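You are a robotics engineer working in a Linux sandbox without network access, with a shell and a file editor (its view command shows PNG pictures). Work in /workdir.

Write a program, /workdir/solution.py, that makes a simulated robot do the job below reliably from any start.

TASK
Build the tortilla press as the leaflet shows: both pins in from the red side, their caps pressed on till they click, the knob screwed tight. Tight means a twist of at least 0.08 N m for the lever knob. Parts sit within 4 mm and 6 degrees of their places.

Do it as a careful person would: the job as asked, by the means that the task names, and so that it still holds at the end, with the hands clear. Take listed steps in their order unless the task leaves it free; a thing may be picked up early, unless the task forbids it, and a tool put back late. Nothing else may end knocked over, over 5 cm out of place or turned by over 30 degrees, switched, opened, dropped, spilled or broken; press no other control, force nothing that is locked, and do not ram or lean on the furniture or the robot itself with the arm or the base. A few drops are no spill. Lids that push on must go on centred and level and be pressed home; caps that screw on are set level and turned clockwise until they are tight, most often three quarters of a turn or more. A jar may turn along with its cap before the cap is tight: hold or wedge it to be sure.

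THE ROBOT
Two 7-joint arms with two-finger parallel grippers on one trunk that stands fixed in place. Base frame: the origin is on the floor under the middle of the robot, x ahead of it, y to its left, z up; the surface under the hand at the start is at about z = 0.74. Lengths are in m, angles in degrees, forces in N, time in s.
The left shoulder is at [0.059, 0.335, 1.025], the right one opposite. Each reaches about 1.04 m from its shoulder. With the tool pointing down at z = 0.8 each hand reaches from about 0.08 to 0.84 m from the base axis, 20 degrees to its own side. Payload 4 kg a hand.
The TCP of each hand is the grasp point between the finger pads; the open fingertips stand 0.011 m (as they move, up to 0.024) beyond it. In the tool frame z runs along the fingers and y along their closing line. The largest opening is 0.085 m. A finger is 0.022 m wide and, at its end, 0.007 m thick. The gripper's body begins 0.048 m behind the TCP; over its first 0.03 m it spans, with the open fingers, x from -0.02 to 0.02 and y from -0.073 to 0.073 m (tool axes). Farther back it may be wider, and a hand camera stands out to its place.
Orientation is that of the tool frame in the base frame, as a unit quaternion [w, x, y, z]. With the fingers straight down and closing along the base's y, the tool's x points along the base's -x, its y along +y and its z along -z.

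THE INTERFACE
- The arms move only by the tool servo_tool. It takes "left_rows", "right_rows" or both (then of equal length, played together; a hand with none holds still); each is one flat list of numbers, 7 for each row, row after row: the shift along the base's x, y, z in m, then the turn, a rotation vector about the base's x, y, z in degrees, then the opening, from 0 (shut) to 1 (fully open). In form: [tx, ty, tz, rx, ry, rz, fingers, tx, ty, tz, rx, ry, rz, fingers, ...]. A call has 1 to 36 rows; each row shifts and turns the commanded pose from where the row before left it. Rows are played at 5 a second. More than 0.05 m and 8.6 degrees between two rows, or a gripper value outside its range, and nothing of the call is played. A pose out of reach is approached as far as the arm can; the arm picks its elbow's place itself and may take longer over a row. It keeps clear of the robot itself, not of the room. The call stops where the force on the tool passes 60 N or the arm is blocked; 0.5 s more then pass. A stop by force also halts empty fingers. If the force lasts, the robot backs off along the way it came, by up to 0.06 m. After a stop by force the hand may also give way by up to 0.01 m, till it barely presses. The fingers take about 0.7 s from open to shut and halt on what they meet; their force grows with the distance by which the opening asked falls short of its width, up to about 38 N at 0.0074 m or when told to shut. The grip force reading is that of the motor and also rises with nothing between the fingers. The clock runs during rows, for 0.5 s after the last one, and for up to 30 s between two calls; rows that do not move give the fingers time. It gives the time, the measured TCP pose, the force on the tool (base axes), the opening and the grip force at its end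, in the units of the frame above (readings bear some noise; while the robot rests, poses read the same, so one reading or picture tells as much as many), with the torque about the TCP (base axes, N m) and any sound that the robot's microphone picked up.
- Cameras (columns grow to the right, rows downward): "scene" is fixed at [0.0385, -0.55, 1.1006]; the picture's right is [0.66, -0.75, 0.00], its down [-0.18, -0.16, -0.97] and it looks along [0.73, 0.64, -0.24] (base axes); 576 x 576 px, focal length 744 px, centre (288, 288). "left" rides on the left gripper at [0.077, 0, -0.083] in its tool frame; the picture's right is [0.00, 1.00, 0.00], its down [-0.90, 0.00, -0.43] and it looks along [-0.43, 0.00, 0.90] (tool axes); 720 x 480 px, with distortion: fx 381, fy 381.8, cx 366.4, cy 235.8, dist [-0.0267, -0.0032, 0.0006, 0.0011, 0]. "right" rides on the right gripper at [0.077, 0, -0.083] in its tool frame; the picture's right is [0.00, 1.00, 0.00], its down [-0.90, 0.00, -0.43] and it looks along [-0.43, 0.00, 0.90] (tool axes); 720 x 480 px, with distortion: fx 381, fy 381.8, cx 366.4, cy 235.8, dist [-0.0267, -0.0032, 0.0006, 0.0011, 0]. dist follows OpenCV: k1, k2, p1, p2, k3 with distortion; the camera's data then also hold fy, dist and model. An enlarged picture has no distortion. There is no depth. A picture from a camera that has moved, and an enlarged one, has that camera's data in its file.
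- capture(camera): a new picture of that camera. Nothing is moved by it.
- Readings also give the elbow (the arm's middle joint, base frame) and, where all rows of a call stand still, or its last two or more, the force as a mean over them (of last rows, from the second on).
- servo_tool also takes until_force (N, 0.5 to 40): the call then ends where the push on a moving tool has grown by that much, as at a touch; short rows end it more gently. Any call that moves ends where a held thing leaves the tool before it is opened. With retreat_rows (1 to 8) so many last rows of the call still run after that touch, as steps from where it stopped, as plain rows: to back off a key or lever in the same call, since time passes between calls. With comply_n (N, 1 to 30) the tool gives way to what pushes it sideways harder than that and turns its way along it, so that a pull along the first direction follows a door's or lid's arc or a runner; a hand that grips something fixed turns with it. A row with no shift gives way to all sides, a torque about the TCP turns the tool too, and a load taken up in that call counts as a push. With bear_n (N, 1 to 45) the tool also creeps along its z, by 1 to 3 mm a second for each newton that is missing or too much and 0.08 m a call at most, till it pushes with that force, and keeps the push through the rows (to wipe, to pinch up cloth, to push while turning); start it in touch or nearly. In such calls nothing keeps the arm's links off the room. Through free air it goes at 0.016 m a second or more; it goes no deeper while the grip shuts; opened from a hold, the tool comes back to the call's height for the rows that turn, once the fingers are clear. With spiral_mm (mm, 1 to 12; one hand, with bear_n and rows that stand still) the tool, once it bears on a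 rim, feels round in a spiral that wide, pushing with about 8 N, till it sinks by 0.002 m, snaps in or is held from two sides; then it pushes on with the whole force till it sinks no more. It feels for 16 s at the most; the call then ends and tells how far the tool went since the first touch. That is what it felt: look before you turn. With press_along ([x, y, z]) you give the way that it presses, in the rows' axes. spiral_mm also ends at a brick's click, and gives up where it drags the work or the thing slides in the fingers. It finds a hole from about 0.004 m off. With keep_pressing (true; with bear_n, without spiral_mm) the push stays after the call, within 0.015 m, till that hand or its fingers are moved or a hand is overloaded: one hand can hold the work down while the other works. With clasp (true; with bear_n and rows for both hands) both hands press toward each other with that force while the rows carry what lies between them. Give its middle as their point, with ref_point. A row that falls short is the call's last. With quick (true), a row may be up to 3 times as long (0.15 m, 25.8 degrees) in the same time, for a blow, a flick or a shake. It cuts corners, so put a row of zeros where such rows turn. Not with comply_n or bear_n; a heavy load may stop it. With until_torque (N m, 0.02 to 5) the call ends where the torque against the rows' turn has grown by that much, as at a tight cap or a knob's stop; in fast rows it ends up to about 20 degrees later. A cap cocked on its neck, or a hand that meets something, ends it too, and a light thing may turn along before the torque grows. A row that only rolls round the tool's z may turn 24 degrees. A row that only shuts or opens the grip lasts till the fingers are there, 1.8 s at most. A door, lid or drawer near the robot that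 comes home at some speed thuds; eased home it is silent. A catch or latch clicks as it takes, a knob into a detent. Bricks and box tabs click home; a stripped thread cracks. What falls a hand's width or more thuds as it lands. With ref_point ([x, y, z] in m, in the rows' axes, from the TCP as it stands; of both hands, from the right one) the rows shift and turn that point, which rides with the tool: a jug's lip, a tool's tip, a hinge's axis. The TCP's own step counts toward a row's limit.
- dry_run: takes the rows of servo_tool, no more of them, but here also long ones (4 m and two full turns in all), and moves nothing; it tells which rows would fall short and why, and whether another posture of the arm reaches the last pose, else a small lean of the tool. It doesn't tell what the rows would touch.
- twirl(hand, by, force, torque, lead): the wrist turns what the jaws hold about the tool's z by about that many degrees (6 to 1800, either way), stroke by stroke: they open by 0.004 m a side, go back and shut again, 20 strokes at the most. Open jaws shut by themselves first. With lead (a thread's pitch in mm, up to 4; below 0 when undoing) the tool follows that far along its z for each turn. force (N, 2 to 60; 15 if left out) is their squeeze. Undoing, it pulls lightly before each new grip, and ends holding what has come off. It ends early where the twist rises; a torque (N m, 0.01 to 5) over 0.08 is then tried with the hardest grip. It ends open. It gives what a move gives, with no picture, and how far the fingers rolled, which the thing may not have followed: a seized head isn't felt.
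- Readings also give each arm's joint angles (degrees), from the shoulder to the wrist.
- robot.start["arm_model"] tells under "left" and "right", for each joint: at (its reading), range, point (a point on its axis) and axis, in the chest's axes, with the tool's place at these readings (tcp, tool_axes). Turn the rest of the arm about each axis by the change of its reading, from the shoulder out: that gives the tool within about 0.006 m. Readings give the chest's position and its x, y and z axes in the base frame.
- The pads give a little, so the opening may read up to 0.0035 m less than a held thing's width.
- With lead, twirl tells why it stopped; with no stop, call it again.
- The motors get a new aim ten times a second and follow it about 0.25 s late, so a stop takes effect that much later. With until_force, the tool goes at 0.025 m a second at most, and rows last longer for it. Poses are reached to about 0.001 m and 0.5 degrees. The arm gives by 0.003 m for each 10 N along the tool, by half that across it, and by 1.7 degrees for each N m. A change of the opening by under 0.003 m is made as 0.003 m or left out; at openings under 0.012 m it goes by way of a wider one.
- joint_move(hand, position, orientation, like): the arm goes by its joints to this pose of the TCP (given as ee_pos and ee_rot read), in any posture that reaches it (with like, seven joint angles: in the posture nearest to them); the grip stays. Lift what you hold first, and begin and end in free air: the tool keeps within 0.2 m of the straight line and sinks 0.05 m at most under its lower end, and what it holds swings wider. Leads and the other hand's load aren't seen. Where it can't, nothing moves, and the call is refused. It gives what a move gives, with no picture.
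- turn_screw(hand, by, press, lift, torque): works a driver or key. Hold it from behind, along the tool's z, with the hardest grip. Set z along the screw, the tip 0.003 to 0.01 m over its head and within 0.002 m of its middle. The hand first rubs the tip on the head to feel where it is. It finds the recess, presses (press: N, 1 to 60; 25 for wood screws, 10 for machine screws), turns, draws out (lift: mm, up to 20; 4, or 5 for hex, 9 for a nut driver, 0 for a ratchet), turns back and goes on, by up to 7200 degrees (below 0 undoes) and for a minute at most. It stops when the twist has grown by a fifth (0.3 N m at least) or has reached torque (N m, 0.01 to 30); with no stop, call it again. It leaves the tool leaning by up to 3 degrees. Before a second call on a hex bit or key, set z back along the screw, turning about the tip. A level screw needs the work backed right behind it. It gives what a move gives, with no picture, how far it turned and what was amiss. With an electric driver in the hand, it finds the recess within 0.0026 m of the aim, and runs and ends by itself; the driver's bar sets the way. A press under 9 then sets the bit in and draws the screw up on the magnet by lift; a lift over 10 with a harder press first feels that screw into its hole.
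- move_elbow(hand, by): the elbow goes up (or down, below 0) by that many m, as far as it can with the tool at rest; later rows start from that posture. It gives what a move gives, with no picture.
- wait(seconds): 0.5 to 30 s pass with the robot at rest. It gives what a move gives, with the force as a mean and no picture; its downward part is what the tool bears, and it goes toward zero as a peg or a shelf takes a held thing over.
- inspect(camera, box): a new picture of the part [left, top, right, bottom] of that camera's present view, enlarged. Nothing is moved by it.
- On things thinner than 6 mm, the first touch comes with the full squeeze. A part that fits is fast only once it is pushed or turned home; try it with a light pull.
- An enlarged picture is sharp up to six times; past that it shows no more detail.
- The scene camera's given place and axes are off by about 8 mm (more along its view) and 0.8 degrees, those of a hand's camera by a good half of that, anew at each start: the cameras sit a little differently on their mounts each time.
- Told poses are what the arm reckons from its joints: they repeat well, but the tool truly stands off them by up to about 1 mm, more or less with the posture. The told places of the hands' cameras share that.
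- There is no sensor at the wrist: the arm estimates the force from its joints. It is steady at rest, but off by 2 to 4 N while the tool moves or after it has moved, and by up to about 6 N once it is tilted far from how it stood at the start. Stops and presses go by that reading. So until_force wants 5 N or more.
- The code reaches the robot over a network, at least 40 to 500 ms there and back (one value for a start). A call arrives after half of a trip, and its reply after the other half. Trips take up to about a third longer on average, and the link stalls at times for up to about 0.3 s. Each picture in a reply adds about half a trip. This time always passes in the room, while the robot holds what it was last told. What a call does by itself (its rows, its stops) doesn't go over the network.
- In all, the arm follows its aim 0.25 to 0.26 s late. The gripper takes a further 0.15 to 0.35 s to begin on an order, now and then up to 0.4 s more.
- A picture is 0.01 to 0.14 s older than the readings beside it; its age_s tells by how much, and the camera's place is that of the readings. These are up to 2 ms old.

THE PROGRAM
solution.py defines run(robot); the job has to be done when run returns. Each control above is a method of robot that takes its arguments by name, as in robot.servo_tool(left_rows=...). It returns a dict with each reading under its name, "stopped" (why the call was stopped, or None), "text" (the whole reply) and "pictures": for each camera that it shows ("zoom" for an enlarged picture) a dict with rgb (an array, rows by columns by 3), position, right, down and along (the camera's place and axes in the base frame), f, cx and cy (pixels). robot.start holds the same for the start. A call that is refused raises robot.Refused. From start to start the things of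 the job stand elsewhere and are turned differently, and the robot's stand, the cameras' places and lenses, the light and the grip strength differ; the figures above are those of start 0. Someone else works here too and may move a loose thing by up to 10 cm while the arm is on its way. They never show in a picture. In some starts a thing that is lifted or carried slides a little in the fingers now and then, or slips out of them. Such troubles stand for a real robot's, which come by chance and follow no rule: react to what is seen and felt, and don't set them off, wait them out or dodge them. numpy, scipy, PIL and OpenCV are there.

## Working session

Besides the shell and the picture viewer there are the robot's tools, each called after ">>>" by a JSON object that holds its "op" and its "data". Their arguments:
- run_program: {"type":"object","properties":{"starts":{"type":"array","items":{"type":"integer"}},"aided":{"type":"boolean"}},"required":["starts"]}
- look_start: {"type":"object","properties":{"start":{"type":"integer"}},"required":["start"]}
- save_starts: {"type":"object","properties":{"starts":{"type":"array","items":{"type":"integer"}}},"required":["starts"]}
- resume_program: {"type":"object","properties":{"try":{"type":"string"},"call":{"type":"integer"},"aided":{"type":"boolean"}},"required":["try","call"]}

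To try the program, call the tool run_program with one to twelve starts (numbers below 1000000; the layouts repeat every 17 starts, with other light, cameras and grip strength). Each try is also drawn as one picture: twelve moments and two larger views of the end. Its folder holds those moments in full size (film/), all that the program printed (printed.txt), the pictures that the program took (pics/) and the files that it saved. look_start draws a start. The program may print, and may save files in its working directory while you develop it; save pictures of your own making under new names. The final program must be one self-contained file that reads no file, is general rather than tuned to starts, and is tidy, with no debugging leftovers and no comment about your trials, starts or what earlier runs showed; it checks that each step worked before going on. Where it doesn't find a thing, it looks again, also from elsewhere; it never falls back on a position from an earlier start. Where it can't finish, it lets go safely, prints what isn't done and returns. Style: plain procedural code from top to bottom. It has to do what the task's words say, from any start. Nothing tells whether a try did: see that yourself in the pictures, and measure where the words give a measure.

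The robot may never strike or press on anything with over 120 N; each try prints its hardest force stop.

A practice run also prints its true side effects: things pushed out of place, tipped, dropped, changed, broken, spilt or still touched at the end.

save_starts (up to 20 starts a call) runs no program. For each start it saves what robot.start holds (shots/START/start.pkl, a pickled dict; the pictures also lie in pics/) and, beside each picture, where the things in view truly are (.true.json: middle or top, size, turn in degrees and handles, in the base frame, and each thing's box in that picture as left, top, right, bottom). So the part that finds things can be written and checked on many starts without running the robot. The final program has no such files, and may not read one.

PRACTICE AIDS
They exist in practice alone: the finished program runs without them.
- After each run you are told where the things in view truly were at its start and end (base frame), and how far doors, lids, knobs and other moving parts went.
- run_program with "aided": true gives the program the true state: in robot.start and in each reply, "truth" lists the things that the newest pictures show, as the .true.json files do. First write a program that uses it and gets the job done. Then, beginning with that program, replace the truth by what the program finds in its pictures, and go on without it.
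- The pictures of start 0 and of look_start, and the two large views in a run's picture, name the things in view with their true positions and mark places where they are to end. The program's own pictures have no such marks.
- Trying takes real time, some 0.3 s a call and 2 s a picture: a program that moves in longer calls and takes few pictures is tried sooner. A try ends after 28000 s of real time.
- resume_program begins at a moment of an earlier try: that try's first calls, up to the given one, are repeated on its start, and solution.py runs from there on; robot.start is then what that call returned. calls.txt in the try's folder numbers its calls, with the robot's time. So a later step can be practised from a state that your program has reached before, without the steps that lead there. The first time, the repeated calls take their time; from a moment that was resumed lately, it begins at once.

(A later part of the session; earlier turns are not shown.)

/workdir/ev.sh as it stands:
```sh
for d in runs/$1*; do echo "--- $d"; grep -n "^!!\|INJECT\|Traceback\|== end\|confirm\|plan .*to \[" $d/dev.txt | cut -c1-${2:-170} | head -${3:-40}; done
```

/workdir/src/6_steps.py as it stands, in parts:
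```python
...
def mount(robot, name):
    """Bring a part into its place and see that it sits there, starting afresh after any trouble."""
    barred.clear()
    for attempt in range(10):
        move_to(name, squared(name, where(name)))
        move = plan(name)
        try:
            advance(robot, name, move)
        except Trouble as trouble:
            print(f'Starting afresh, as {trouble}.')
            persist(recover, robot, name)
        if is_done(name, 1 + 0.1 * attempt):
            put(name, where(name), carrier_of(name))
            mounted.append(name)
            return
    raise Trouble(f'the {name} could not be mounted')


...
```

>>> {"op": "run_program", "data": {"starts": [17,18,19,20,21,22,23,24,25,26,27,28]}}

```text
start 17: the program ran to its end; ended at 1058 s after 442 calls; force stops 0; side effects: none; picture: runs/023_start17/film.png
truly, at the start (base frame, m): press base middle [0.712, 0.07, 0.761], turned -89.0 degrees; short press post middle [0.785, -0.129, 0.785], turned -89.0 degrees; short press post middle [0.73, -0.13, 0.785], turned -89.0 degrees; tall press post middle [0.786, -0.209, 0.8], turned -89.0 degrees; tall press post middle [0.731, -0.21, 0.8], turned -89.0 degrees; press plate middle [0.724, 0.327, 0.772], turned -89.0 degrees; press lever middle [0.59, 0.28, 0.766], turned -89.0 degrees; hinge pin middle [0.615, -0.122, 0.77], turned -89.0 degrees; hinge pin middle [0.616, -0.177, 0.77], turned -89.0 degrees; pin cap middle [0.656, -0.242, 0.768], turned -89.0 degrees; pin cap middle [0.591, -0.242, 0.768], turned -89.0 degrees; lever knob middle [0.584, -0.047, 0.766], turned -89.0 degrees; parts holder middle [0.686, -0.18, 0.76], turned -89.0 degrees; press kit board middle [0.682, 0.07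, 0.744], turned -89.0 degrees
truly, at the end (base frame, m): press base middle [0.713, 0.07, 0.761], turned -89.0 degrees; short press post middle [0.732, 0.168, 0.789], turned -89.0 degrees; short press post middle [0.69, 0.168, 0.789], turned -89.0 degrees; tall press post middle [0.736, -0.029, 0.805], turned -90.0 degrees; tall press post middle [0.693, -0.029, 0.804], turned -90.0 degrees; press plate middle [0.712, 0.092, 0.798], turned -89.0 degrees; press lever middle [0.716, 0.083, 0.84], turned -90.0 degrees; hinge pin middle [0.711, 0.168, 0.807], turned -90.0 degrees; hinge pin middle [0.715, -0.031, 0.834], turned -90.0 degrees; pin cap middle [0.755, -0.031, 0.834], turned -90.0 degrees; pin cap middle [0.751, 0.169, 0.807], turned -90.0 degrees; lever knob middle [0.716, 0.198, 0.864], turned -94.0 degrees

start 18: the program ran to its end; ended at 1067 s after 488 calls; force stops 0; side effects: none; picture: runs/023_start18/film.png
truly, at the start (base frame, m): press base middle [0.71, 0.07, 0.761], turned -90.0 degrees; short press post middle [0.78, -0.13, 0.785], turned -90.0 degrees; short press post middle [0.725, -0.13, 0.785], turned -90.0 degrees; tall press post middle [0.78, -0.21, 0.8], turned -90.0 degrees; tall press post middle [0.725, -0.21, 0.8], turned -90.0 degrees; press plate middle [0.725, 0.326, 0.772], turned -90.0 degrees; press lever middle [0.59, 0.282, 0.766], turned -90.0 degrees; hinge pin middle [0.61, -0.121, 0.77], turned -90.0 degrees; hinge pin middle [0.61, -0.176, 0.77], turned -90.0 degrees; pin cap middle [0.649, -0.241, 0.768], turned -90.0 degrees; pin cap middle [0.584, -0.241, 0.768], turned -90.0 degrees; lever knob middle [0.58, -0.045, 0.766], turned -90.0 degrees; parts holder middle [0.68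, -0.18, 0.76], turned -90.0 degrees; press kit board middle [0.68, 0.07, 0.744], turned -90.0 degrees
truly, at the end (base frame, m): press base middle [0.71, 0.07, 0.761], turned -90.0 degrees; short press post middle [0.731, 0.168, 0.789], turned -90.0 degrees; short press post middle [0.689, 0.168, 0.789], turned -90.0 degrees; tall press post middle [0.733, -0.029, 0.805], turned -90.0 degrees; tall press post middle [0.69, -0.029, 0.805], turned -90.0 degrees; press plate middle [0.71, 0.092, 0.798], turned -90.0 degrees; press lever middle [0.715, 0.084, 0.84], turned -91.0 degrees; hinge pin middle [0.709, 0.169, 0.807], turned -90.0 degrees; hinge pin middle [0.713, -0.03, 0.834], turned -90.0 degrees; pin cap middle [0.753, -0.03, 0.834], turned -90.0 degrees; pin cap middle [0.749, 0.168, 0.807], turned -90.0 degrees; lever knob middle [0.717, 0.199, 0.864], turned -80.0 degrees

start 19: the program ran to its end; ended at 1115 s after 502 calls; force stops 0; side effects: none; picture: runs/023_start19/film.png
truly, at the start (base frame, m): press base middle [0.71, 0.07, 0.761], turned -90.0 degrees; short press post middle [0.78, -0.13, 0.785], turned -90.0 degrees; short press post middle [0.725, -0.13, 0.785], turned -90.0 degrees; tall press post middle [0.78, -0.21, 0.8], turned -90.0 degrees; tall press post middle [0.725, -0.21, 0.8], turned -90.0 degrees; press plate middle [0.725, 0.326, 0.772], turned -90.0 degrees; press lever middle [0.59, 0.282, 0.766], turned -90.0 degrees; hinge pin middle [0.61, -0.121, 0.77], turned -90.0 degrees; hinge pin middle [0.61, -0.176, 0.77], turned -90.0 degrees; pin cap middle [0.649, -0.241, 0.768], turned -90.0 degrees; pin cap middle [0.584, -0.241, 0.768], turned -90.0 degrees; lever knob middle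 [0.58, -0.045, 0.766], turned -90.0 degrees; parts holder middle [0.68, -0.18, 0.76], turned -90.0 degrees; press kit board middle [0.68, 0.07, 0.744], turned -90.0 degrees
truly, at the end (base frame, m): press base middle [0.71, 0.07, 0.761], turned -90.0 degrees; short press post middle [0.731, 0.168, 0.789], turned -91.0 degrees; short press post middle [0.689, 0.168, 0.789], turned -90.0 degrees; tall press post middle [0.732, -0.03, 0.805], turned -91.0 degrees; tall press post middle [0.69, -0.029, 0.805], turned -91.0 degrees; press plate middle [0.71, 0.092, 0.798], turned -90.0 degrees; press lever middle [0.715, 0.083, 0.84], turned -91.0 degrees; hinge pin middle [0.709, 0.168, 0.807], turned -90.0 degrees; hinge pin middle [0.712, -0.031, 0.834], turned -91.0 degrees; pin cap middle [0.752, -0.032, 0.835], turned 92.0 degrees; pin cap middle [0.749, 0.168, 0.807], turned -90.0 degrees; lever knob middle [0.718, 0.197, 0.864], turned -80.0 degrees

start 20: the program ran to its end; ended at 999 s after 442 calls; force stops 0; side effects: none; picture: runs/023_start20/film.png
truly, at the start (base frame, m): press base middle [0.708, 0.062, 0.761], turned -90.0 degrees; short press post middle [0.779, -0.138, 0.785], turned -90.0 degrees; short press post middle [0.724, -0.138, 0.785], turned -90.0 degrees; tall press post middle [0.779, -0.218, 0.8], turned -90.0 degrees; tall press post middle [0.724, -0.218, 0.8], turned -90.0 degrees; press plate middle [0.723, 0.318, 0.772], turned -90.0 degrees; press lever middle [0.588, 0.273, 0.766], turned -90.0 degrees; hinge pin middle [0.609, -0.129, 0.77], turned -90.0 degrees; hinge pin middle [0.609, -0.184, 0.77], turned -90.0 degrees; pin cap middle [0.648, -0.249, 0.768], turned -90.0 degrees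; pin cap middle [0.583, -0.249, 0.768], turned -90.0 degrees; lever knob middle [0.578, -0.054, 0.766], turned -90.0 degrees; parts holder middle [0.679, -0.188, 0.76], turned -90.0 degrees; press kit board middle [0.678, 0.062, 0.744], turned -90.0 degrees
truly, at the end (base frame, m): press base middle [0.708, 0.062, 0.761], turned -90.0 degrees; short press post middle [0.729, 0.16, 0.789], turned -90.0 degrees; short press post middle [0.687, 0.16, 0.789], turned -90.0 degrees; tall press post middle [0.73, -0.037, 0.804], turned -90.0 degrees; tall press post middle [0.688, -0.037, 0.804], turned -91.0 degrees; press plate middle [0.709, 0.084, 0.798], turned -90.0 degrees; press lever middle [0.711, 0.076, 0.84], turned -90.0 degrees; hinge pin middle [0.707, 0.161, 0.807], turned -90.0 degrees; hinge pin middle [0.71, -0.038, 0.834], turned -90.0 degrees; pin cap middle [0.75, -0.038, 0.834], turned -90.0 degrees; pin cap middle [0.747, 0.16, 0.807], turned -90.0 degrees; lever knob middle [0.712, 0.191, 0.864], turned -90.0 degrees

start 21: the program ran to its end; ended at 1060 s after 497 calls; force stops 0; side effects: none; picture: runs/023_start21/film.png
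truly, at the start (base frame, m): press base middle [0.71, 0.07, 0.761], turned -90.0 degrees; short press post middle [0.78, -0.13, 0.785], turned -90.0 degrees; short press post middle [0.725, -0.13, 0.785], turned -90.0 degrees; tall press post middle [0.78, -0.21, 0.8], turned -90.0 degrees; tall press post middle [0.725, -0.21, 0.8], turned -90.0 degrees; press plate middle [0.725, 0.326, 0.772], turned -90.0 degrees; press lever middle [0.59, 0.282, 0.766], turned -90.0 degrees; hinge pin middle [0.61, -0.121, 0.77], turned -90.0 degrees; hinge pin middle [0.61, -0.176, 0.77], turned -90.0 degrees; pin cap middle [0.649, -0.241, 0.768], turned -90.0 degrees; pin cap middle [0.584, -0.241, 0.768], turned -90.0 degrees; lever knob middle [0.58, -0.045, 0.766], turned -90.0 degrees; parts holder middle [0.68, -0.18, 0.76], turned -90.0 degrees; press kit board middle [0.68, 0.07, 0.744], turned -90.0 degrees
truly, at the end (base frame, m): press base middle [0.71, 0.07, 0.761], turned -90.0 degrees; short press post middle [0.731, 0.168, 0.789], turned -90.0 degrees; short press post middle [0.689, 0.168, 0.789], turned -90.0 degrees; tall press post middle [0.733, -0.029, 0.805], turned -90.0 degrees; tall press post middle [0.691, -0.029, 0.805], turned -90.0 degrees; press plate middle [0.71, 0.091, 0.798], turned -90.0 degrees; press lever middle [0.713, 0.083, 0.84], turned -90.0 degrees; hinge pin middle [0.709, 0.167, 0.807], turned -90.0 degrees; pin cap middle [0.749, 0.167, 0.807], turned -90.0 degrees; lever knob middle [0.713, 0.197, 0.864], turned -89.0 degrees

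start 22: the program ran to its end; ended at 791 s after 392 calls; force stops 0; side effects: none; picture: runs/023_start22/film.png
truly, at the start (base frame, m): press base middle [0.712, 0.034, 0.761], turned -90.0 degrees; short press post middle [0.782, -0.166, 0.785], turned -90.0 degrees; short press post middle [0.727, -0.166, 0.785], turned -90.0 degrees; tall press post middle [0.782, -0.246, 0.8], turned -90.0 degrees; tall press post middle [0.727, -0.246, 0.8], turned -90.0 degrees; press plate middle [0.727, 0.291, 0.772], turned -90.0 degrees; press lever middle [0.592, 0.246, 0.766], turned -90.0 degrees; hinge pin middle [0.613, -0.157, 0.77], turned -90.0 degrees; hinge pin middle [0.613, -0.212, 0.77], turned -90.0 degrees; pin cap middle [0.651, -0.277, 0.768], turned -90.0 degrees; pin cap middle [0.586, -0.277, 0.768], turned -90.0 degrees; lever knob middle [0.582, -0.081, 0.766], turned -90.0 degrees; press kit board middle [0.682, 0.034, 0.744], turned -90.0 degrees; parts holder middle [0.682, -0.216, 0.76], turned -90.0 degrees
truly, at the end (base frame, m): press base middle [0.712, 0.034, 0.761], turned -90.0 degrees; short press post middle [0.732, 0.133, 0.789], turned -90.0 degrees; short press post middle [0.691, 0.133, 0.789], turned -90.0 degrees; tall press post middle [0.734, -0.065, 0.804], turned -91.0 degrees; tall press post middle [0.691, -0.064, 0.804], turned -91.0 degrees; press plate middle [0.712, 0.056, 0.798], turned -90.0 degrees; press lever middle [0.716, 0.048, 0.84], turned -91.0 degrees; hinge pin middle [0.711, 0.133, 0.807], turned -91.0 degrees; hinge pin middle [0.712, -0.066, 0.834], turned -91.0 degrees; pin cap middle [0.752, -0.066, 0.834], turned -91.0 degrees; pin cap middle [0.751, 0.132,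 0.807], turned -91.0 degrees; lever knob middle [0.719, 0.163, 0.864], turned -80.0 degrees

start 23: the program ran to its end; ended at 1492 s after 652 calls; force stops 0; side effects: none; picture: runs/023_start23/film.png
truly, at the start (base frame, m): press base middle [0.71, 0.07, 0.761], turned -90.0 degrees; short press post middle [0.78, -0.13, 0.785], turned -90.0 degrees; short press post middle [0.725, -0.13, 0.785], turned -90.0 degrees; tall press post middle [0.78, -0.21, 0.8], turned -90.0 degrees; tall press post middle [0.725, -0.21, 0.8], turned -90.0 degrees; press plate middle [0.725, 0.326, 0.772], turned -90.0 degrees; press lever middle [0.59, 0.282, 0.766], turned -90.0 degrees; hinge pin middle [0.61, -0.121, 0.77], turned -90.0 degrees; hinge pin middle [0.61, -0.176, 0.77], turned -90.0 degrees; pin cap middle [0.649, -0.241, 0.768], turned -90.0 degrees; pin cap middle [0.584, -0.241, 0.768], turned -90.0 degrees; lever knob middle [0.58, -0.045, 0.766], turned -90.0 degrees; parts holder middle [0.68, -0.18, 0.76], turned -90.0 degrees; press kit board middle [0.68, 0.07, 0.744], turned -90.0 degrees
truly, at the end (base frame, m): press base middle [0.7, 0.025, 0.761], turned -84.0 degrees; short press post middle [0.668, 0.12, 0.789], turned -84.0 degrees; tall press post middle [0.733, -0.071, 0.805], turned -83.0 degrees; tall press post middle [0.692, -0.076, 0.805], turned -84.0 degrees; press plate middle [0.697, 0.047, 0.798], turned -84.0 degrees; press lever middle [0.7, 0.037, 0.84], turned -83.0 degrees; hinge pin middle [0.689, 0.122, 0.807], turned -84.0 degrees; hinge pin middle [0.713, -0.076, 0.835], turned -83.0 degrees; pin cap middle [0.728, 0.126, 0.807], turned -84.0 degrees; lever knob middle [0.685,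 0.151, 0.864], turned -83.0 degrees

start 24: the program ran to its end; ended at 830 s after 399 calls; force stops 0; side effects: none; picture: runs/023_start24/film.png
truly, at the start (base frame, m): press base middle [0.71, 0.07, 0.761], turned -90.0 degrees; short press post middle [0.78, -0.13, 0.785], turned -90.0 degrees; short press post middle [0.725, -0.13, 0.785], turned -90.0 degrees; tall press post middle [0.78, -0.21, 0.8], turned -90.0 degrees; tall press post middle [0.725, -0.21, 0.8], turned -90.0 degrees; press plate middle [0.725, 0.326, 0.772], turned -90.0 degrees; press lever middle [0.59, 0.282, 0.766], turned -90.0 degrees; hinge pin middle [0.61, -0.121, 0.77], turned -90.0 degrees; hinge pin middle [0.61, -0.176, 0.77], turned -90.0 degrees; pin cap middle [0.649, -0.241, 0.768], turned -90.0 degrees; pin cap middle [0.584, -0.241, 0.768], turned -90.0 degrees; lever knob middle [0.58, -0.045, 0.766], turned -90.0 degrees; desk fan vanes middle [0.206, -0.844, 0.797], turned to 0.0 degrees (shut 0.0, open 180.0)
truly, at the end (base frame, m): press base middle [0.71, 0.07, 0.761], turned -90.0 degrees; short press post middle [0.731, 0.168, 0.789], turned -90.0 degrees; short press post middle [0.689, 0.168, 0.789], turned -91.0 degrees; tall press post middle [0.731, -0.029, 0.804], turned -91.0 degrees; tall press post middle [0.689, -0.028, 0.804], turned -90.0 degrees; press plate middle [0.71, 0.091, 0.798], turned -90.0 degrees; press lever middle [0.714, 0.085, 0.84], turned -91.0 degrees; hinge pin middle [0.709, 0.168, 0.807], turned -91.0 degrees; hinge pin middle [0.71, -0.029, 0.834], turned -91.0 degrees; pin cap middle [0.75, -0.03, 0.834], turned -91.0 degrees; pin cap middle [0.749, 0.167, 0.807], turned -91.0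 degrees; lever knob middle [0.716, 0.199, 0.864], turned -79.0 degrees
truly, parts that move: desk fan vanes turns from 0 (shut) to 180 (open) degrees: 0 at the start, 0 to 0 on the way, 0 at the end

start 25: the program ran to its end; ended at 1703 s after 751 calls; force stops 0; side effects: none; picture: runs/023_start25/film.png
truly, at the start (base frame, m): press base middle [0.711, 0.047, 0.761], turned -90.0 degrees; short press post middle [0.781, -0.153, 0.785], turned -90.0 degrees; short press post middle [0.726, -0.153, 0.785], turned -90.0 degrees; tall press post middle [0.782, -0.233, 0.8], turned -90.0 degrees; tall press post middle [0.727, -0.233, 0.8], turned -90.0 degrees; press plate middle [0.726, 0.304, 0.772], turned -90.0 degrees; press lever middle [0.591, 0.259, 0.766], turned -90.0 degrees; hinge pin middle [0.612, -0.144, 0.77], turned -90.0 degrees; hinge pin middle [0.612, -0.199, 0.77], turned -90.0 degrees; pin cap middle [0.651, -0.264, 0.768], turned -90.0 degrees; pin cap middle [0.586, -0.264, 0.768], turned -90.0 degrees; lever knob middle [0.581, -0.068, 0.766], turned -90.0 degrees; parts holder middle [0.682, -0.203, 0.76], turned -90.0 degrees; press kit board middle [0.681, 0.047, 0.744], turned -90.0 degrees
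truly, at the end (base frame, m): press base middle [0.671, 0.198, 0.761], turned -104.0 degrees; short press post middle [0.716, 0.288, 0.789], turned -104.0 degrees; short press post middle [0.675, 0.298, 0.79], turned -105.0 degrees; tall press post middle [0.668, 0.099, 0.804], turned -104.0 degrees; tall press post middle [0.628, 0.109, 0.805], turned -104.0 degrees; press plate middle [0.674, 0.22, 0.798], turned -105.0 degrees; press lever middle [0.679, 0.216, 0.84], turned -106.0 degrees; hinge pin middle [0.695, 0.294, 0.807], turned -105.0 degrees; hinge pin middle [0.645, 0.106, 0.834], turned -104.0 degrees; pin cap middle [0.692, 0.093, 0.783], turned -127.0 degrees; pin cap middle [0.734, 0.284, 0.807], turned -105.0 degrees; lever knob middle [0.581, -0.068, 0.766], turned -90.0 degrees
Giving up, as no grip is found for the cap 2. Not done: cap 2, knob.

start 26: the program ran to its end; ended at 1044 s after 497 calls; force stops 0; side effects: none; picture: runs/023_start26/film.png
truly, at the start (base frame, m): press base middle [0.71, 0.07, 0.761], turned -90.0 degrees; short press post middle [0.78, -0.13, 0.785], turned -90.0 degrees; short press post middle [0.725, -0.13, 0.785], turned -90.0 degrees; tall press post middle [0.78, -0.21, 0.8], turned -90.0 degrees; tall press post middle [0.725, -0.21, 0.8], turned -90.0 degrees; press plate middle [0.725, 0.326, 0.772], turned -90.0 degrees; press lever middle [0.59, 0.282, 0.766], turned -90.0 degrees; hinge pin middle [0.61, -0.121, 0.77], turned -90.0 degrees; hinge pin middle [0.61, -0.176, 0.77], turned -90.0 degrees; pin cap middle [0.649, -0.241, 0.768], turned -90.0 degrees; pin cap middle [0.584, -0.241, 0.768], turned -90.0 degrees; lever knob middle [0.58, -0.045, 0.766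], turned -90.0 degrees; parts holder middle [0.68, -0.18, 0.76], turned -90.0 degrees; press kit board middle [0.68, 0.07, 0.744], turned -90.0 degrees
truly, at the end (base frame, m): press base middle [0.71, 0.07, 0.761], turned -90.0 degrees; short press post middle [0.689, 0.168, 0.789], turned -90.0 degrees; tall press post middle [0.732, -0.03, 0.805], turned -90.0 degrees; tall press post middle [0.689, -0.03, 0.805], turned -90.0 degrees; press plate middle [0.711, 0.091, 0.798], turned -90.0 degrees; press lever middle [0.715, 0.082, 0.84], turned -92.0 degrees; hinge pin middle [0.709, 0.168, 0.807], turned -91.0 degrees; pin cap middle [0.749, 0.167, 0.807], turned -91.0 degrees; lever knob middle [0.719, 0.197, 0.864], turned -92.0 degrees

start 27: the program ran to its end; ended at 923 s after 401 calls; force stops 0; side effects: none; picture: runs/023_start27/film.png
truly, at the start (base frame, m): press base middle [0.713, 0.054, 0.761], turned -91.0 degrees; short press post middle [0.781, -0.147, 0.785], turned -91.0 degrees; short press post middle [0.726, -0.146, 0.785], turned -91.0 degrees; tall press post middle [0.78, -0.227, 0.8], turned -91.0 degrees; tall press post middle [0.725, -0.226, 0.8], turned -91.0 degrees; press plate middle [0.73, 0.31, 0.772], turned -91.0 degrees; press lever middle [0.595, 0.267, 0.766], turned -91.0 degrees; hinge pin middle [0.612, -0.136, 0.77], turned -91.0 degrees; hinge pin middle [0.611, -0.191, 0.77], turned -91.0 degrees; pin cap middle [0.649, -0.256, 0.768], turned -91.0 degrees; pin cap middle [0.584, -0.256, 0.768], turned -91.0 degrees; lever knob middle [0.582, -0.06, 0.766], turned -91.0 degrees; parts holder middle [0.681, -0.196, 0.76], turned -91.0 degrees; press kit board middle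 [0.683, 0.054, 0.744], turned -91.0 degrees
truly, at the end (base frame, m): press base middle [0.713, 0.054, 0.761], turned -90.0 degrees; short press post middle [0.693, 0.152, 0.789], turned -91.0 degrees; tall press post middle [0.734, -0.045, 0.804], turned -91.0 degrees; tall press post middle [0.692, -0.044, 0.804], turned -91.0 degrees; press plate middle [0.714, 0.074, 0.798], turned -91.0 degrees; press lever middle [0.721, 0.068, 0.84], turned -93.0 degrees; hinge pin middle [0.714, 0.151, 0.807], turned -91.0 degrees; hinge pin middle [0.713, -0.046, 0.834], turned -92.0 degrees; pin cap middle [0.753, -0.047, 0.834], turned -92.0 degrees; pin cap middle [0.754, 0.151, 0.807], turned -91.0 degrees; lever knob middle [0.727, 0.183, 0.864], turned -83.0 degrees

start 28: the program ran to its end; ended at 1102 s after 446 calls; force stops 0; side effects: none; picture: runs/023_start28/film.png
truly, at the start (base frame, m): press base middle [0.71, 0.07, 0.761], turned -90.0 degrees; short press post middle [0.78, -0.13, 0.785], turned -90.0 degrees; short press post middle [0.725, -0.13, 0.785], turned -90.0 degrees; tall press post middle [0.78, -0.21, 0.8], turned -90.0 degrees; tall press post middle [0.725, -0.21, 0.8], turned -90.0 degrees; press plate middle [0.725, 0.326, 0.772], turned -90.0 degrees; press lever middle [0.59, 0.282, 0.766], turned -90.0 degrees; hinge pin middle [0.61, -0.121, 0.77], turned -90.0 degrees; hinge pin middle [0.61, -0.176, 0.77], turned -90.0 degrees; pin cap middle [0.649, -0.241, 0.768], turned -90.0 degrees; pin cap middle [0.584, -0.241, 0.768], turned -90.0 degrees; lever knob middle [0.58, -0.045, 0.766], turned -90.0 degrees; parts holder middle [0.68, -0.18, 0.76], turned -90.0 degrees
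truly, at the end (base frame, m): press base middle [0.71, 0.07, 0.761], turned -90.0 degrees; short press post middle [0.731, 0.168, 0.789], turned -90.0 degrees; short press post middle [0.689, 0.168, 0.789], turned -90.0 degrees; tall press post middle [0.733, -0.029, 0.805], turned -90.0 degrees; tall press post middle [0.691, -0.029, 0.805], turned -90.0 degrees; press plate middle [0.71, 0.092, 0.798], turned -90.0 degrees; press lever middle [0.714, 0.084, 0.84], turned -90.0 degrees; hinge pin middle [0.709, 0.168, 0.807], turned -90.0 degrees; hinge pin middle [0.713, -0.03, 0.834], turned -90.0 degrees; pin cap middle [0.753, -0.03, 0.834], turned -90.0 degrees; pin cap middle [0.749, 0.168, 0.807], turned -90.0 degrees; lever knob middle [0.715, 0.199, 0.864], turned -91.0 degrees
```

```bash
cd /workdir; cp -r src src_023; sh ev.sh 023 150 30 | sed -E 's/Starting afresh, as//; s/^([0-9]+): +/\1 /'
```

```text
--- runs/023_start17
591:!!  the knob is not where it was.
636 confirm knob True at [579.5, 8.5, 746.9, 0.0, 0.0, 94.5] zaxis [ 0. -0.  1.]
716:== end 442 cpu 70
--- runs/023_start18
243:!!  the plate slipped out of the left hand.
288 confirm plate True at [725.9, 311.4, 748.7, 0.1, 0.6, 0.4] zaxis [ 0.01 -0.    1.  ]
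363:!!  the pin 1 slipped out of the left hand.
406 confirm pin 1 True at [585.5, -119.4, 769.5, -0.3, 89.3, 0.4] zaxis [1.   0.01 0.01]
777:== end 488 cpu 78
--- runs/023_start19
520:!!  the cap 2 slipped out of the right hand.
564 confirm cap 2 True at [602.9, -194.8, 762.3, 13.4, 89.3, -13.4] zaxis [ 0.96 -0.29 -0.  ]
591:!!  the cap 2 has slid too far in the fingers.
641 confirm cap 2 True at [585.3, 86.3, 756.1, 2.4, 90.0, -2.4] zaxis [ 1.   -0.05 -0.  ]
795:== end 501 cpu 75
--- runs/023_start20
360:!!  the cap 1 cannot be gripped that way.
401 confirm cap 1 True at [573.7, -250.5, 767.2, -0.6, 90.1, 0.6] zaxis [ 1.    0.01 -0.  ]
715:== end 442 cpu 69
--- runs/023_start21
232:!!  the plate slipped out of the left hand.
276 confirm plate True at [726.6, 310.7, 747.9, 0.1, 0.6, 0.3] zaxis [ 0.01 -0.    1.  ]
580:!!  the cap 2 slipped out of the right hand.
624 confirm cap 2 True at [655.0, -169.9, 767.5, 175.6, 39.5, -0.0] zaxis [ 0. -0. -1.]
626 plan cap 2 right 20 pick [636.8, -178.0, 774.0] z [ 0.79  0.35 -0.5 ] to [581.2, 90.3, 758.0, 0.0, 90.0, 0.0] z [ 0.5   0.   -0.87]
783:== end 497 cpu 96
--- runs/023_start22
636:== end 391 cpu 53
--- runs/023_start23
384:!!  the cap 1 cannot be gripped that way.
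425 confirm cap 1 True at [575.1, -242.8, 766.9, -0.6, 90.1, 0.6] zaxis [ 1.    0.01 -0.  ]
683:!!  the right hand cannot reach its place.
737 confirm cap 2 True at [579.3, 89.2, 756.5, -0.0, 90.0, 0.0] zaxis [ 1.  0. -0.]
758:!!  the cap 2 cannot be gripped that way.
800 confirm cap 2 True at [579.1, 89.4, 756.4, 19.1, 88.8, 18.6] zaxis [ 1.   -0.   -0.01]
826:!!  the cap 2 has slid too far in the fingers.
881 confirm cap 2 True at [584.3, 276.3, 756.6, -35.0, 85.0, 35.0] zaxis [ 0.71  0.7  -0.  ]
1016:== end 650 cpu 109
--- runs/023_start24
655:== end 399 cpu 61
--- runs/023_start25
401:!!  the lever is not where it was.
450 confirm lever True at [574.5, 209.7, 747.8, -0.0, 0.2, -0.1] zaxis [0. 0. 1.]
614:!!  the cap 2 has slid too far in the fingers.
665 confirm cap 2 True at [583.5, 65.0, 756.8, -0.1, 90.0, 0.1] zaxis [ 1.  0. -0.]
686:!!  the cap 2 cannot be gripped that way.
728 confirm cap 2 True at [583.0, 64.9, 756.9, -0.0, 90.0, 0.0] zaxis [ 1.  0. -0.]
749:!!  the cap 2 cannot be gripped that way.
791 confirm cap 2 True at [583.2, 64.9, 757.0, -0.1, 90.0, 0.1] zaxis [ 1.  0. -0.]
830:!!  the cap 2 has slid too far in the fingers.
881 confirm cap 2 True at [583.8, 69.1, 757.1, -0.2, 90.0, 0.2] zaxis [ 1.  0. -0.]
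912:!!  the cap 2 has slid too far in the fingers.
964 confirm cap 2 True at [586.0, 66.8, 756.8, 0.3, 90.0, -0.3] zaxis [ 1.   -0.01 -0.  ]
985:!!  the cap 2 cannot be gripped that way.
1031 confirm cap 2 True at [586.1, 67.0, 757.0, 19.5, 88.6, 18.2] zaxis [ 1.   -0.01 -0.  ]
1071:!!  the cap 2 has slid too far in the fingers.
1114 confirm cap 2 False at [784.7, -24.0, 792.2, -18.1, 87.2, -19.8] zaxis [ 1.   -0.01  0.03]
1139 confirm cap 2 False at [801.6, -38.7, 792.0, -121.5, -12.6, 120.5] zaxis [-1.    0.   -0.01]
1189 confirm cap 2 True at [692.1, 93.3, 792.4, -154.9, -91.7, 0.1] zaxis [-0. -0. -1.]
1191:!! Giving up, as no grip is found for the cap 2. Not done: cap 2, knob.
1198:== end 750 cpu 207
--- runs/023_start26
465:!!  the pin 2 slipped out of the right hand.
510 confirm pin 2 True at [628.8, -208.5, 762.3, -83.2, 59.2, 63.4] zaxis [-0.12  0.99 -0.08]
539:!!  the pin 2 has slid too far in the fingers.
592 confirm pin 2 True at [569.3, 69.0, 756.3, -27.0, 94.4, 42.0] zaxis [ 0.72  0.69 -0.09]
782:== end 497 cpu 71
--- runs/023_start27
681:== end 400 cpu 72
--- runs/023_start28
365:!!  the cap 1 cannot be gripped that way.
408 confirm cap 1 True at [573.3, -241.9, 767.9, -0.3, 90.1, 0.3] zaxis [ 1.    0.01 -0.  ]
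727:== end 445 cpu 75
```

```bash
cd /workdir && for s in 23 25; do echo "== $s"; grep -n "joint .* base\|== mount\|^!!" runs/023_start$s/dev.txt | sed -E 's/joint (.*) inhand (\[[^]]*\]) base/\1 \2/' | awk '{k=$0; sub(/^[0-9]+: */,"",k); print}' | cut -c1-130 | tail -32; done; sed -n 340,361p runs/023_start20/dev.txt | grep -v "capture\|inspect" | cut -c1-170
```

```text
== 23
178:== mount tall post 2 after call 101
200:    tall post 2 [-0.3, 0.1, 0.3, -0.1, 0.4, -0.2] [709.7, 69.8, 774.3, -0.0, 0.1, 0.2]
206:    tall post 2 [-0.3, -0.2, -0.2, -0.1, 0.3, -0.3] [709.7, 69.5, 774.1, -0.0, 0.0, 0.1]
217:== mount plate after call 122
242:    plate [-0.8, 0.7, -0.5, -0.3, 0.8, 0.1] [709.4, 68.0, 772.9, -0.1, 0.0, 0.0]
248:    plate [-0.7, 0.2, -0.5, -0.7, 0.8, -0.3] [709.2, 68.1, 773.4, -0.1, 0.0, 0.0]
287:== mount pin 1 after call 163
317:    pin 1 [0.4, -0.3, 1.0, -0.1, -0.4, -0.0] [710.2, 70.7, 773.9, 0.1, -0.0, 0.1]
324:    pin 1 [0.2, -0.8, 0.8, 0.1, -0.3, 0.0] [710.1, 70.4, 774.0, 0.1, -0.0, 0.1]
352:== mount cap 1 after call 195
384:!! Starting afresh, as the cap 1 cannot be gripped that way.
453:    cap 1 [-0.5, 0.2, 0.4, -0.2, -0.3, -0.0] [709.8, 70.2, 773.4, -0.1, -0.0, -0.5]
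460:    cap 1 [-0.2, 0.2, 0.7, -0.3, -0.4, -0.0] [710.4, 69.9, 773.3, -0.1, 0.0, -0.1]
499:== mount lever after call 296
528:    lever [-0.5, 0.2, -1.4, -0.1, 0.2, 0.1] [709.1, 68.7, 774.0, -0.0, 0.1, 0.1]
534:    lever [-0.3, 0.3, -1.7, -0.2, 0.6, 0.0] [709.3, 68.7, 773.7, -0.1, 0.1, 0.1]
548:== mount pin 2 after call 325
577:    pin 2 [-0.1, 0.4, 0.6, -0.5, 0.1, -0.0] [710.0, 69.8, 773.4, -0.0, 0.0, 0.0]
583:    pin 2 [-0.9, 0.2, 0.8, -0.7, -0.1, -0.0] [709.9, 69.7, 773.8, -0.0, 0.0, -0.0]
609:== mount cap 2 after call 357
635:    cap 2 [-1.3, 0.1, 0.6, -0.2, -0.9, -0.0] [710.2, 69.9, 774.5, -0.0, -0.0, -0.0]
641:    cap 2 [2.1, -0.1, 0.5, -0.2, -14.4, -0.0] [709.1, 69.7, 773.7, 0.0, 0.0, 0.0]
647:    cap 2 [2.4, 0.3, 0.0, -0.2, -10.1, -0.1] [708.8, 69.9, 774.1, -0.0, 0.0, 0.0]
683:!! Starting afresh, as the right hand cannot reach its place.
758:!! Starting afresh, as the cap 2 cannot be gripped that way.
825:    cap 2 [-0.9, 0.0, -0.7, -0.0, 4.4, 0.0] [700.3, 24.9, 774.0, 0.0, 0.0, 6.1]
826:!! Starting afresh, as the cap 2 has slid too far in the fingers.
906:    cap 2 [-1.5, 0.1, -0.0, -0.4, -0.2, -0.0] [700.2, 24.9, 774.4, -0.0, 0.0, 6.3]
912:    cap 2 [-1.1, -0.1, -0.2, -0.5, -0.3, -0.0] [700.0, 24.5, 774.3, -0.0, 0.0, 6.3]
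949:== mount knob after call 601
974:    knob [0.4, -1.2, -0.9, -0.7, -0.6, 0.0] [700.3, 23.5, 773.3, -0.0, 0.0, 6.1]
980:    knob [0.6, -1.3, -0.4, -0.4, -0.1, 0.0] [700.4, 23.5, 773.5, -0.0, 0.0, 6.2]
== 25
178:== mount tall post 2 after call 101
200:    tall post 2 [0.0, 0.4, -1.5, 0.4, 0.1, -0.5] [711.7, 47.8, 774.1, -0.0, 0.1, 0.4]
206:    tall post 2 [-0.1, 0.5, -0.5, 0.6, 0.1, -0.7] [711.7, 47.3, 774.3, -0.0, 0.1, 0.4]
217:== mount plate after call 122
242:    plate [0.2, 0.1, 0.2, -0.6, 0.8, 0.1] [711.4, 45.5, 772.9, -0.1, 0.0, 0.2]
248:    plate [0.4, -0.3, 0.3, -0.7, 0.7, -0.1] [711.4, 45.8, 773.6, -0.1, 0.0, 0.2]
265:== mount pin 1 after call 151
293:    pin 1 [-0.8, -0.7, 0.1, -0.7, 0.1, -0.0] [713.2, 47.9, 773.9, -0.1, 0.0, 0.3]
299:    pin 1 [-0.3, -0.7, -0.4, -0.6, -0.3, 0.0] [713.0, 47.9, 773.7, -0.1, 0.1, 0.3]
325:== mount cap 1 after call 183
352:    cap 1 [1.2, 0.3, -0.1, -0.1, -0.0, -0.0] [712.0, 47.4, 773.7, 0.0, 0.1, 0.0]
358:    cap 1 [1.3, 0.1, 0.1, -0.2, 0.2, -0.0] [712.3, 47.4, 773.7, 0.0, 0.1, -0.0]
394:== mount lever after call 231
401:!! Starting afresh, as the lever is not where it was.
475:    lever [0.5, 0.6, 0.6, 0.2, 0.3, 0.2] [711.6, 46.3, 774.4, -0.0, 0.1, 0.2]
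482:    lever [-0.1, 0.5, 0.2, 0.3, 0.4, 0.2] [711.1, 46.4, 774.1, -0.0, 0.1, 0.2]
496:== mount pin 2 after call 295
524:    pin 2 [-0.3, -0.9, 0.1, -0.1, -0.2, -0.0] [712.4, 47.9, 773.8, -0.0, -0.0, 0.3]
530:    pin 2 [-1.3, -0.5, 0.5, -0.1, -0.4, -0.0] [712.5, 47.7, 774.3, -0.0, 0.0, 0.2]
587:== mount cap 2 after call 341
613:    cap 2 [-0.5, -0.3, 0.2, -0.1, -0.4, -0.0] [711.9, 47.2, 775.0, -0.0, 0.0, 0.6]
614:!! Starting afresh, as the cap 2 has slid too far in the fingers.
686:!! Starting afresh, as the cap 2 cannot be gripped that way.
749:!! Starting afresh, as the cap 2 cannot be gripped that way.
829:    cap 2 [-1.4, 0.1, 0.2, 0.0, -0.5, 0.0] [712.0, 47.1, 773.9, -0.1, 0.0, 0.2]
830:!! Starting afresh, as the cap 2 has slid too far in the fingers.
911:    cap 2 [-0.8, 0.3, -0.4, -0.4, -0.2, 0.0] [712.1, 47.3, 773.8, -0.1, 0.0, 0.3]
912:!! Starting afresh, as the cap 2 has slid too far in the fingers.
985:!! Starting afresh, as the cap 2 cannot be gripped that way.
1070:    cap 2 [0.5, 0.4, -0.2, -0.2, -0.4, 0.0] [725.3, 42.0, 774.7, -0.1, 0.0, 7.4]
1071:!! Starting afresh, as the cap 2 has slid too far in the fingers.
1191:!! Giving up, as no grip is found for the cap 2. Not done: cap 2, knob.
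    settle holder 0.85 at [680.4, -187.8, 747.8, 0.0, 0.0, 0.2]
    settle holder 0.85 at [680.3, -187.9, 747.9, 0.0, -0.0, 0.2]
    settle cap 1 0.75 at [575.5, -249.0, 767.4, -0.1, 89.8, 0.2]
  [192] 341s l [585.2, -249.0, 783.0] F[1.9, 2.4, 1.4] w22.1
  [193] 342s l [585.2, -249.0, 783.1] F[1.5, 2.2, 1.6] w32.5
  [194] 344s l [584.3, -248.3, 832.3] F[0.5, 1.5, 1.4] w32.5
    settle holder 0.88 at [681.6, -188.5, 748.0, 0.0, -0.0, 0.2]
    settle holder 0.89 at [681.8, -188.7, 748.0, 0.0, -0.0, 0.1]
    settle cap 1 0.79 at [575.8, -249.7, 767.4, -0.0, 89.8, 0.0]
  [196] 346s l [585.1, -249.4, 820.7] F[0.8, 2.5, -0.1] w32.5
  [197] 349s l [584.8, -249.7, 783.4] F[0.7, 2.9, 1.0] w32.5
    feel left 0.4
    settle holder 0.85 at [680.3, -188.5, 747.8, 0.0, -0.0, 0.3]
    settle holder 0.84 at [680.3, -188.3, 747.8, 0.0, -0.0, 0.4]
    settle cap 1 0.68 at [575.6, -249.9, 767.2, 0.0, 89.7, 0.0]
  [199] 351s l [585.1, -249.5, 783.6] F[0.3, 4.1, 2.4] w22.1
  [200] 352s l [585.1, -249.5, 783.7] F[0.9, 3.4, 1.1] w32.5
!! Starting afresh, as the cap 1 cannot be gripped that way.
  [201] 354s l [585.2, -249.4, 813.6] F[0.1, 2.0, 0.5] w32.5
```

```bash
cd /workdir && grep -h "plan \(cap\|pin\)" runs/023_start*/dev.txt | grep -n "" | awk '{print $3,$4,$5,$6,$8,$9,$10,$12,$13,$14,$15}' | head -0; for s in 17 18 20 22 23 24 27 28; do grep -m2 "plan \(pin 1\|cap 1\)" runs/023_start$s/dev.txt | cut -c1-130; done; sed -n 641,700p runs/023_start23/dev.txt | grep -v "capture\|inspect" | cut -c1-230
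```

```text
    plan pin 1 right 20 pick [564.3, -123.1, 786.9] z [ 0.42  0.01 -0.91] to PLACE z [ 0.42  0.01 -0.91]
    plan cap 1 right 20 pick [593.2, -241.6, 788.3] z [ 0.34  0.   -0.94] to PLACE z [ 0.34  0.39 -0.86]
    plan pin 1 left 20 pick [543.2, -76.7, 785.9] z [ 0.71  0.11 -0.69] to PLACE z [ 0.71  0.   -0.71]
    plan pin 1 right 20 pick [563.5, -119.6, 786.4] z [ 0.43  0.   -0.9 ] to PLACE z [ 0.42  0.   -0.91]
    plan pin 1 right 20 pick [556.9, -129.2, 786.7] z [ 0.42  0.   -0.91] to PLACE z [ 0.42  0.   -0.91]
    plan cap 1 left 20 pick [583.1, -248.9, 783.1] z [ 0.5   0.   -0.87] to PLACE z [ 0.5  -0.   -0.87]
    plan pin 1 right 20 pick [560.0, -157.0, 787.0] z [ 0.42  0.   -0.91] to PLACE z [ 0.42 -0.   -0.91]
    plan cap 1 right 20 pick [587.6, -277.1, 788.7] z [ 0.34  0.   -0.94] to PLACE z [ 0.34  0.38 -0.86]
    plan pin 1 right 20 pick [558.0, -121.5, 787.1] z [ 0.42  0.   -0.91] to PLACE z [ 0.42  0.   -0.91]
    plan cap 1 left 20 pick [584.0, -241.1, 783.5] z [ 0.5   0.   -0.87] to PLACE z [ 0.5   0.   -0.87]
    plan pin 1 right 20 pick [558.9, -120.8, 787.0] z [ 0.42 -0.   -0.91] to PLACE z [ 0.42  0.   -0.91]
    plan cap 1 right 20 pick [586.4, -241.1, 788.2] z [ 0.34 -0.   -0.94] to PLACE z [ 0.34  0.38 -0.86]
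    plan pin 1 right 20 pick [559.4, -134.4, 787.1] z [ 0.42 -0.   -0.91] to PLACE z [ 0.42 -0.   -0.91]
    plan cap 1 right 20 pick [586.7, -254.0, 788.1] z [ 0.34 -0.   -0.94] to PLACE z [ 0.34  0.38 -0.86]
    plan pin 1 right 20 pick [558.0, -120.6, 787.1] z [ 0.42 -0.   -0.91] to PLACE z [ 0.42  0.   -0.91]
    plan cap 1 left 20 pick [583.8, -241.4, 783.4] z [ 0.5  -0.   -0.87] to PLACE z [ 0.5  -0.   -0.87]
    joint cap 2 inhand [2.1, -0.1, 0.5, -0.2, -14.4, -0.0] base [709.1, 69.7, 773.7, 0.0, 0.0, 0.0]
  [375] 687s r [777.3, -29.0, 853.0] F[-0.8, 0.3, -2.6] w20.0 right hand out of reach, approached as far as the arm can: row 2 (row 2: joint 4 at its end (1 is at the shoulder); short by 0.002 m and 6.0 degrees)
    settle base 0.93 at [708.6, 70.3, 774.0, 0.0, 0.0, 0.1]
    settle cap 2 0.68 inhand [2.0, 0.2, 0.4, -0.2, -12.7, -0.0]
    joint cap 2 inhand [2.4, 0.3, 0.0, -0.2, -10.1, -0.1] base [708.8, 69.9, 774.1, -0.0, 0.0, 0.0]
  [378] 689s r [771.4, -28.4, 855.3] F[0.5, 0.5, -3.5] w20.0
  [379] 691s l [732.1, 153.2, 972.5] F[-4.0, 0.4, -1.0] w0.0
  [380] 702s l [624.9, -28.3, 972.3] F[0.0, 3.1, 2.4] w0.0 q[42, 42, -15, 104, -68, -59, 40]
  [381] 704s l [625.7, -28.0, 834.8] F[-1.1, 2.6, 1.6] w0.0
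  [382] 705s l [638.3, -27.8, 834.5] F[-2.9, 1.8, 2.1] w0.0
    feel left 0.4
  [383] 706s l [638.1, -28.0, 834.8] F[-2.9, 2.2, 2.3] w0.0 r [769.9, -28.1, 855.0] F[-0.4, 0.7, -1.9] w20.0
  [384] 707s l [638.1, -28.0, 834.7] F[-2.6, 1.9, 2.4] w0.0 r [768.1, -28.2, 855.6] F[0.4, 0.9, -2.1] w20.0
  [385] 708s l [637.6, -28.0, 834.1] F[-5.4, 1.6, 2.9] w0.0 r [767.1, -29.2, 854.9] F[3.3, 1.2, -1.6] w20.0
  [386] 709s l [637.1, -28.2, 833.6] F[-6.2, 2.0, 2.6] w0.0 r [766.5, -28.2, 855.7] F[4.0, 0.5, -1.9] w20.0
  [387] 710s l [636.6, -28.7, 833.8] F[-8.6, 2.3, 1.4] w0.0 r [765.9, -29.2, 855.9] F[7.1, 0.9, -1.7] w20.0
  [388] 711s l [636.2, -28.2, 833.7] F[-11.4, 2.4, 1.9] w0.0 r [765.3, -29.6, 855.1] F[8.9, 0.3, -2.5] w20.0
  [389] 712s l [636.2, -29.1, 833.5] F[-15.1, 2.6, 2.3] w0.0 r [765.2, -29.7, 856.2] F[13.0, 0.6, -2.3] w20.0
  [390] 713s l [636.6, -28.6, 833.7] F[-18.5, 1.7, 2.7] w0.0 r [765.5, -28.6, 856.0] F[15.2, 1.2, -2.4] w20.0
  [391] 714s l [635.8, -28.1, 834.7] F[-20.7, 1.7, 2.2] w0.0 r [764.5, -29.3, 855.7] F[19.0, 2.2, -2.5] w20.0
  [392] 715s l [638.2, -30.3, 834.8] F[-22.1, 1.3, 2.4] w0.0 r [763.7, -27.8, 858.0] F[18.6, 1.3, 0.1] w19.2
  [393] 716s l [637.8, -27.1, 834.6] F[-23.3, 0.0, 3.1] w0.0 r [763.1, -29.0, 857.8] F[21.6, 1.6, 2.0] w19.2
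  [394] 717s l [637.5, -27.3, 834.3] F[-23.8, 1.0, 3.6] w0.0 r [762.7, -29.1, 857.9] F[23.1, 1.6, 4.6] w19.2
  [395] 718s l [637.8, -29.2, 835.5] F[-25.0, 1.4, 3.7] w0.0 r [761.8, -28.3, 857.6] F[24.0, 1.2, 5.6] w19.2
  [396] 719s l [643.2, -24.0, 836.1] F[-16.4, 2.7, 2.6] w0.0 r [752.7, -26.5, 850.6] F[10.1, -2.6, 5.9] w19.2
  [397] 720s l [640.6, -26.4, 833.6] F[-13.3, 4.3, 4.2] w0.0 r [749.6, -28.4, 851.3] F[12.2, 1.1, 2.5] w19.2
  [398] 721s l [638.9, -27.2, 833.5] F[-11.7, 5.2, 2.0] w0.0 r [747.5, -29.4, 852.9] F[13.1, 0.3, -0.4] w19.2
  [399] 722s l [638.2, -28.0, 833.6] F[-12.1, 5.3, 2.1] w0.0 r [746.7, -30.1, 853.1] F[16.5, 0.8, -2.4] w19.2
  [400] 724s l [637.0, -28.1, 833.8] F[-13.7, 4.7, 0.7] w0.0 r [745.5, -30.2, 853.3] F[17.8, -1.6, -3.7] w19.2
  [401] 726s l [637.3, -28.6, 833.6] F[-1.7, 3.5, 2.4] w0.0 r [746.7, -30.0, 853.0] F[0.6, -0.3, -1.3] w19.2
  [402] 727s l [612.1, -28.7, 834.1] F[-0.9, 2.2, 1.8] w0.0
  [403] 729s r [773.6, -29.9, 854.7] F[-2.2, 0.7, -0.8] w19.2 right hand out of reach, approached as far as the arm can: row 5 (row 5: joint 4 at its end (1 is at the shoulder); short by 0.009 m and 0.0 degrees)
  [404] 731s r [772.0, -30.8, 876.9] F[-2.7, 1.5, -1.5] w19.2 right hand out of reach, approached as far as the arm can: row 2 (row 2: joint 4 at its end (1 is at the shoulder); short by 0.008 m and 0.0 degrees)
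  [405] 732s l [612.5, -28.6, 981.5] F[-1.1, 2.7, 1.0] w0.0 left hand out of reach, approached as far as the arm can: row 4 (row 4: the arm would meet the other arm; short by 0.02 m and 0.0 degrees)
  [406] 738s l [419.9, 500.0, 999.9] F[0.8, 0.6, 1.3] w0.0 q[-40, 1, 0, 124, -33, 36, 64]
  [407] 740s l [419.9, 499.8, 999.7] F[0.2, 0.6, 1.1] w0.0
  [408] 742s r [769.5, -31.6, 899.6] F[-0.9, 1.5, -2.3] w19.2 right hand out of reach, approached as far as the arm can: row 1 (row 1: joint 4 at its end (1 is at the shoulder); short by 0.012 m and 0.0 degrees)
  REFUSED joint_move it found no way there; nothing moved
  [409] 744s r [769.2, -31.3, 903.8] F[-1.2, 0.6, -1.6] w19.2 right hand out of reach, approached as far as the arm can: row 1 (row 1: joint 4 at its end (1 is at the shoulder); short by 0.021 m and 1.0 degrees)
  [410] 746s r [774.2, -31.3, 878.5] F[-1.3, 1.6, 0.4] w19.2 right hand out of reach, approached as far as the arm can: row 2 (row 2: joint 4 at its end (1 is at the shoulder); short by 0.009 m and 1.0 degrees)
!! Starting afresh, as the right hand cannot reach its place.
  [411] 747s l [419.5, 499.6, 1029.8] F[-1.4, 0.0, -0.4] w0.0
  [412] 753s r [595.3, 89.4, 809.3] F[-1.9, 0.6, -1.6] w19.2 q[64, 68, 63, 60, -54, 70, -14]
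    settle cap 2 0.77 inhand [7.9, 0.1, 7.4, -0.2, -32.2, -0.1]
  [414] 755s r [596.5, 88.0, 796.7] F[-0.3, 0.8, -0.7] w19.2
  [415] 757s r [597.3, 89.4, 788.4] F[-0.6, -0.8, 0.4] w19.2 right hand out of reach, approached as far as the arm can: row 3 (row 3: joint 4 at its end (1 is at the shoulder); short by 0.005 m and 1.0 degrees)
    feel left 9.0
  [416] 758s r [597.1, 89.3, 787.2] F[-0.9, -0.6, 0.3] w31.7
  [417] 760s r [594.6, 87.7, 831.9] F[-2.7, -0.8, 0.0] w31.7
  [418] 761s r [594.4, 87.6, 831.9] F[-2.8, -0.8, -0.2] w31.7 right hand out of reach, approached as far as the arm can: row 1 (row 1: joint 4 at its end (1 is at the shoulder); short by 0.042 m and 0.0 degrees)
  [419] 772s r [420.4, -500.4, 1000.0] F[-2.3, 2.9, -4.6] w31.7 q[-41, 1, -1, 123, -33, 37, 64]
  [420] 773s r [419.9, -499.4, 1000.4] F[-2.7, 2.3, -3.2] w31.7
  [421] 778s l [502.5, 89.4, 955.3] F[-0.8, 1.1, 1.8] w85.1 q[15, 22, -32, 110, 54, 40, -83]
  [423] 780s l [503.2, 90.3, 955.5] F[-0.9, 0.6, 1.8] w85.1
  [424] 789s l [530.2, 247.5, 955.3] F[-3.1, -0.4, -0.4] w85.1 q[-66, 63, -75, 110, -1, 32, 84]
  [425] 790s l [530.8, 247.7, 886.6] F[-3.0, 1.1, 1.4] w85.1
```

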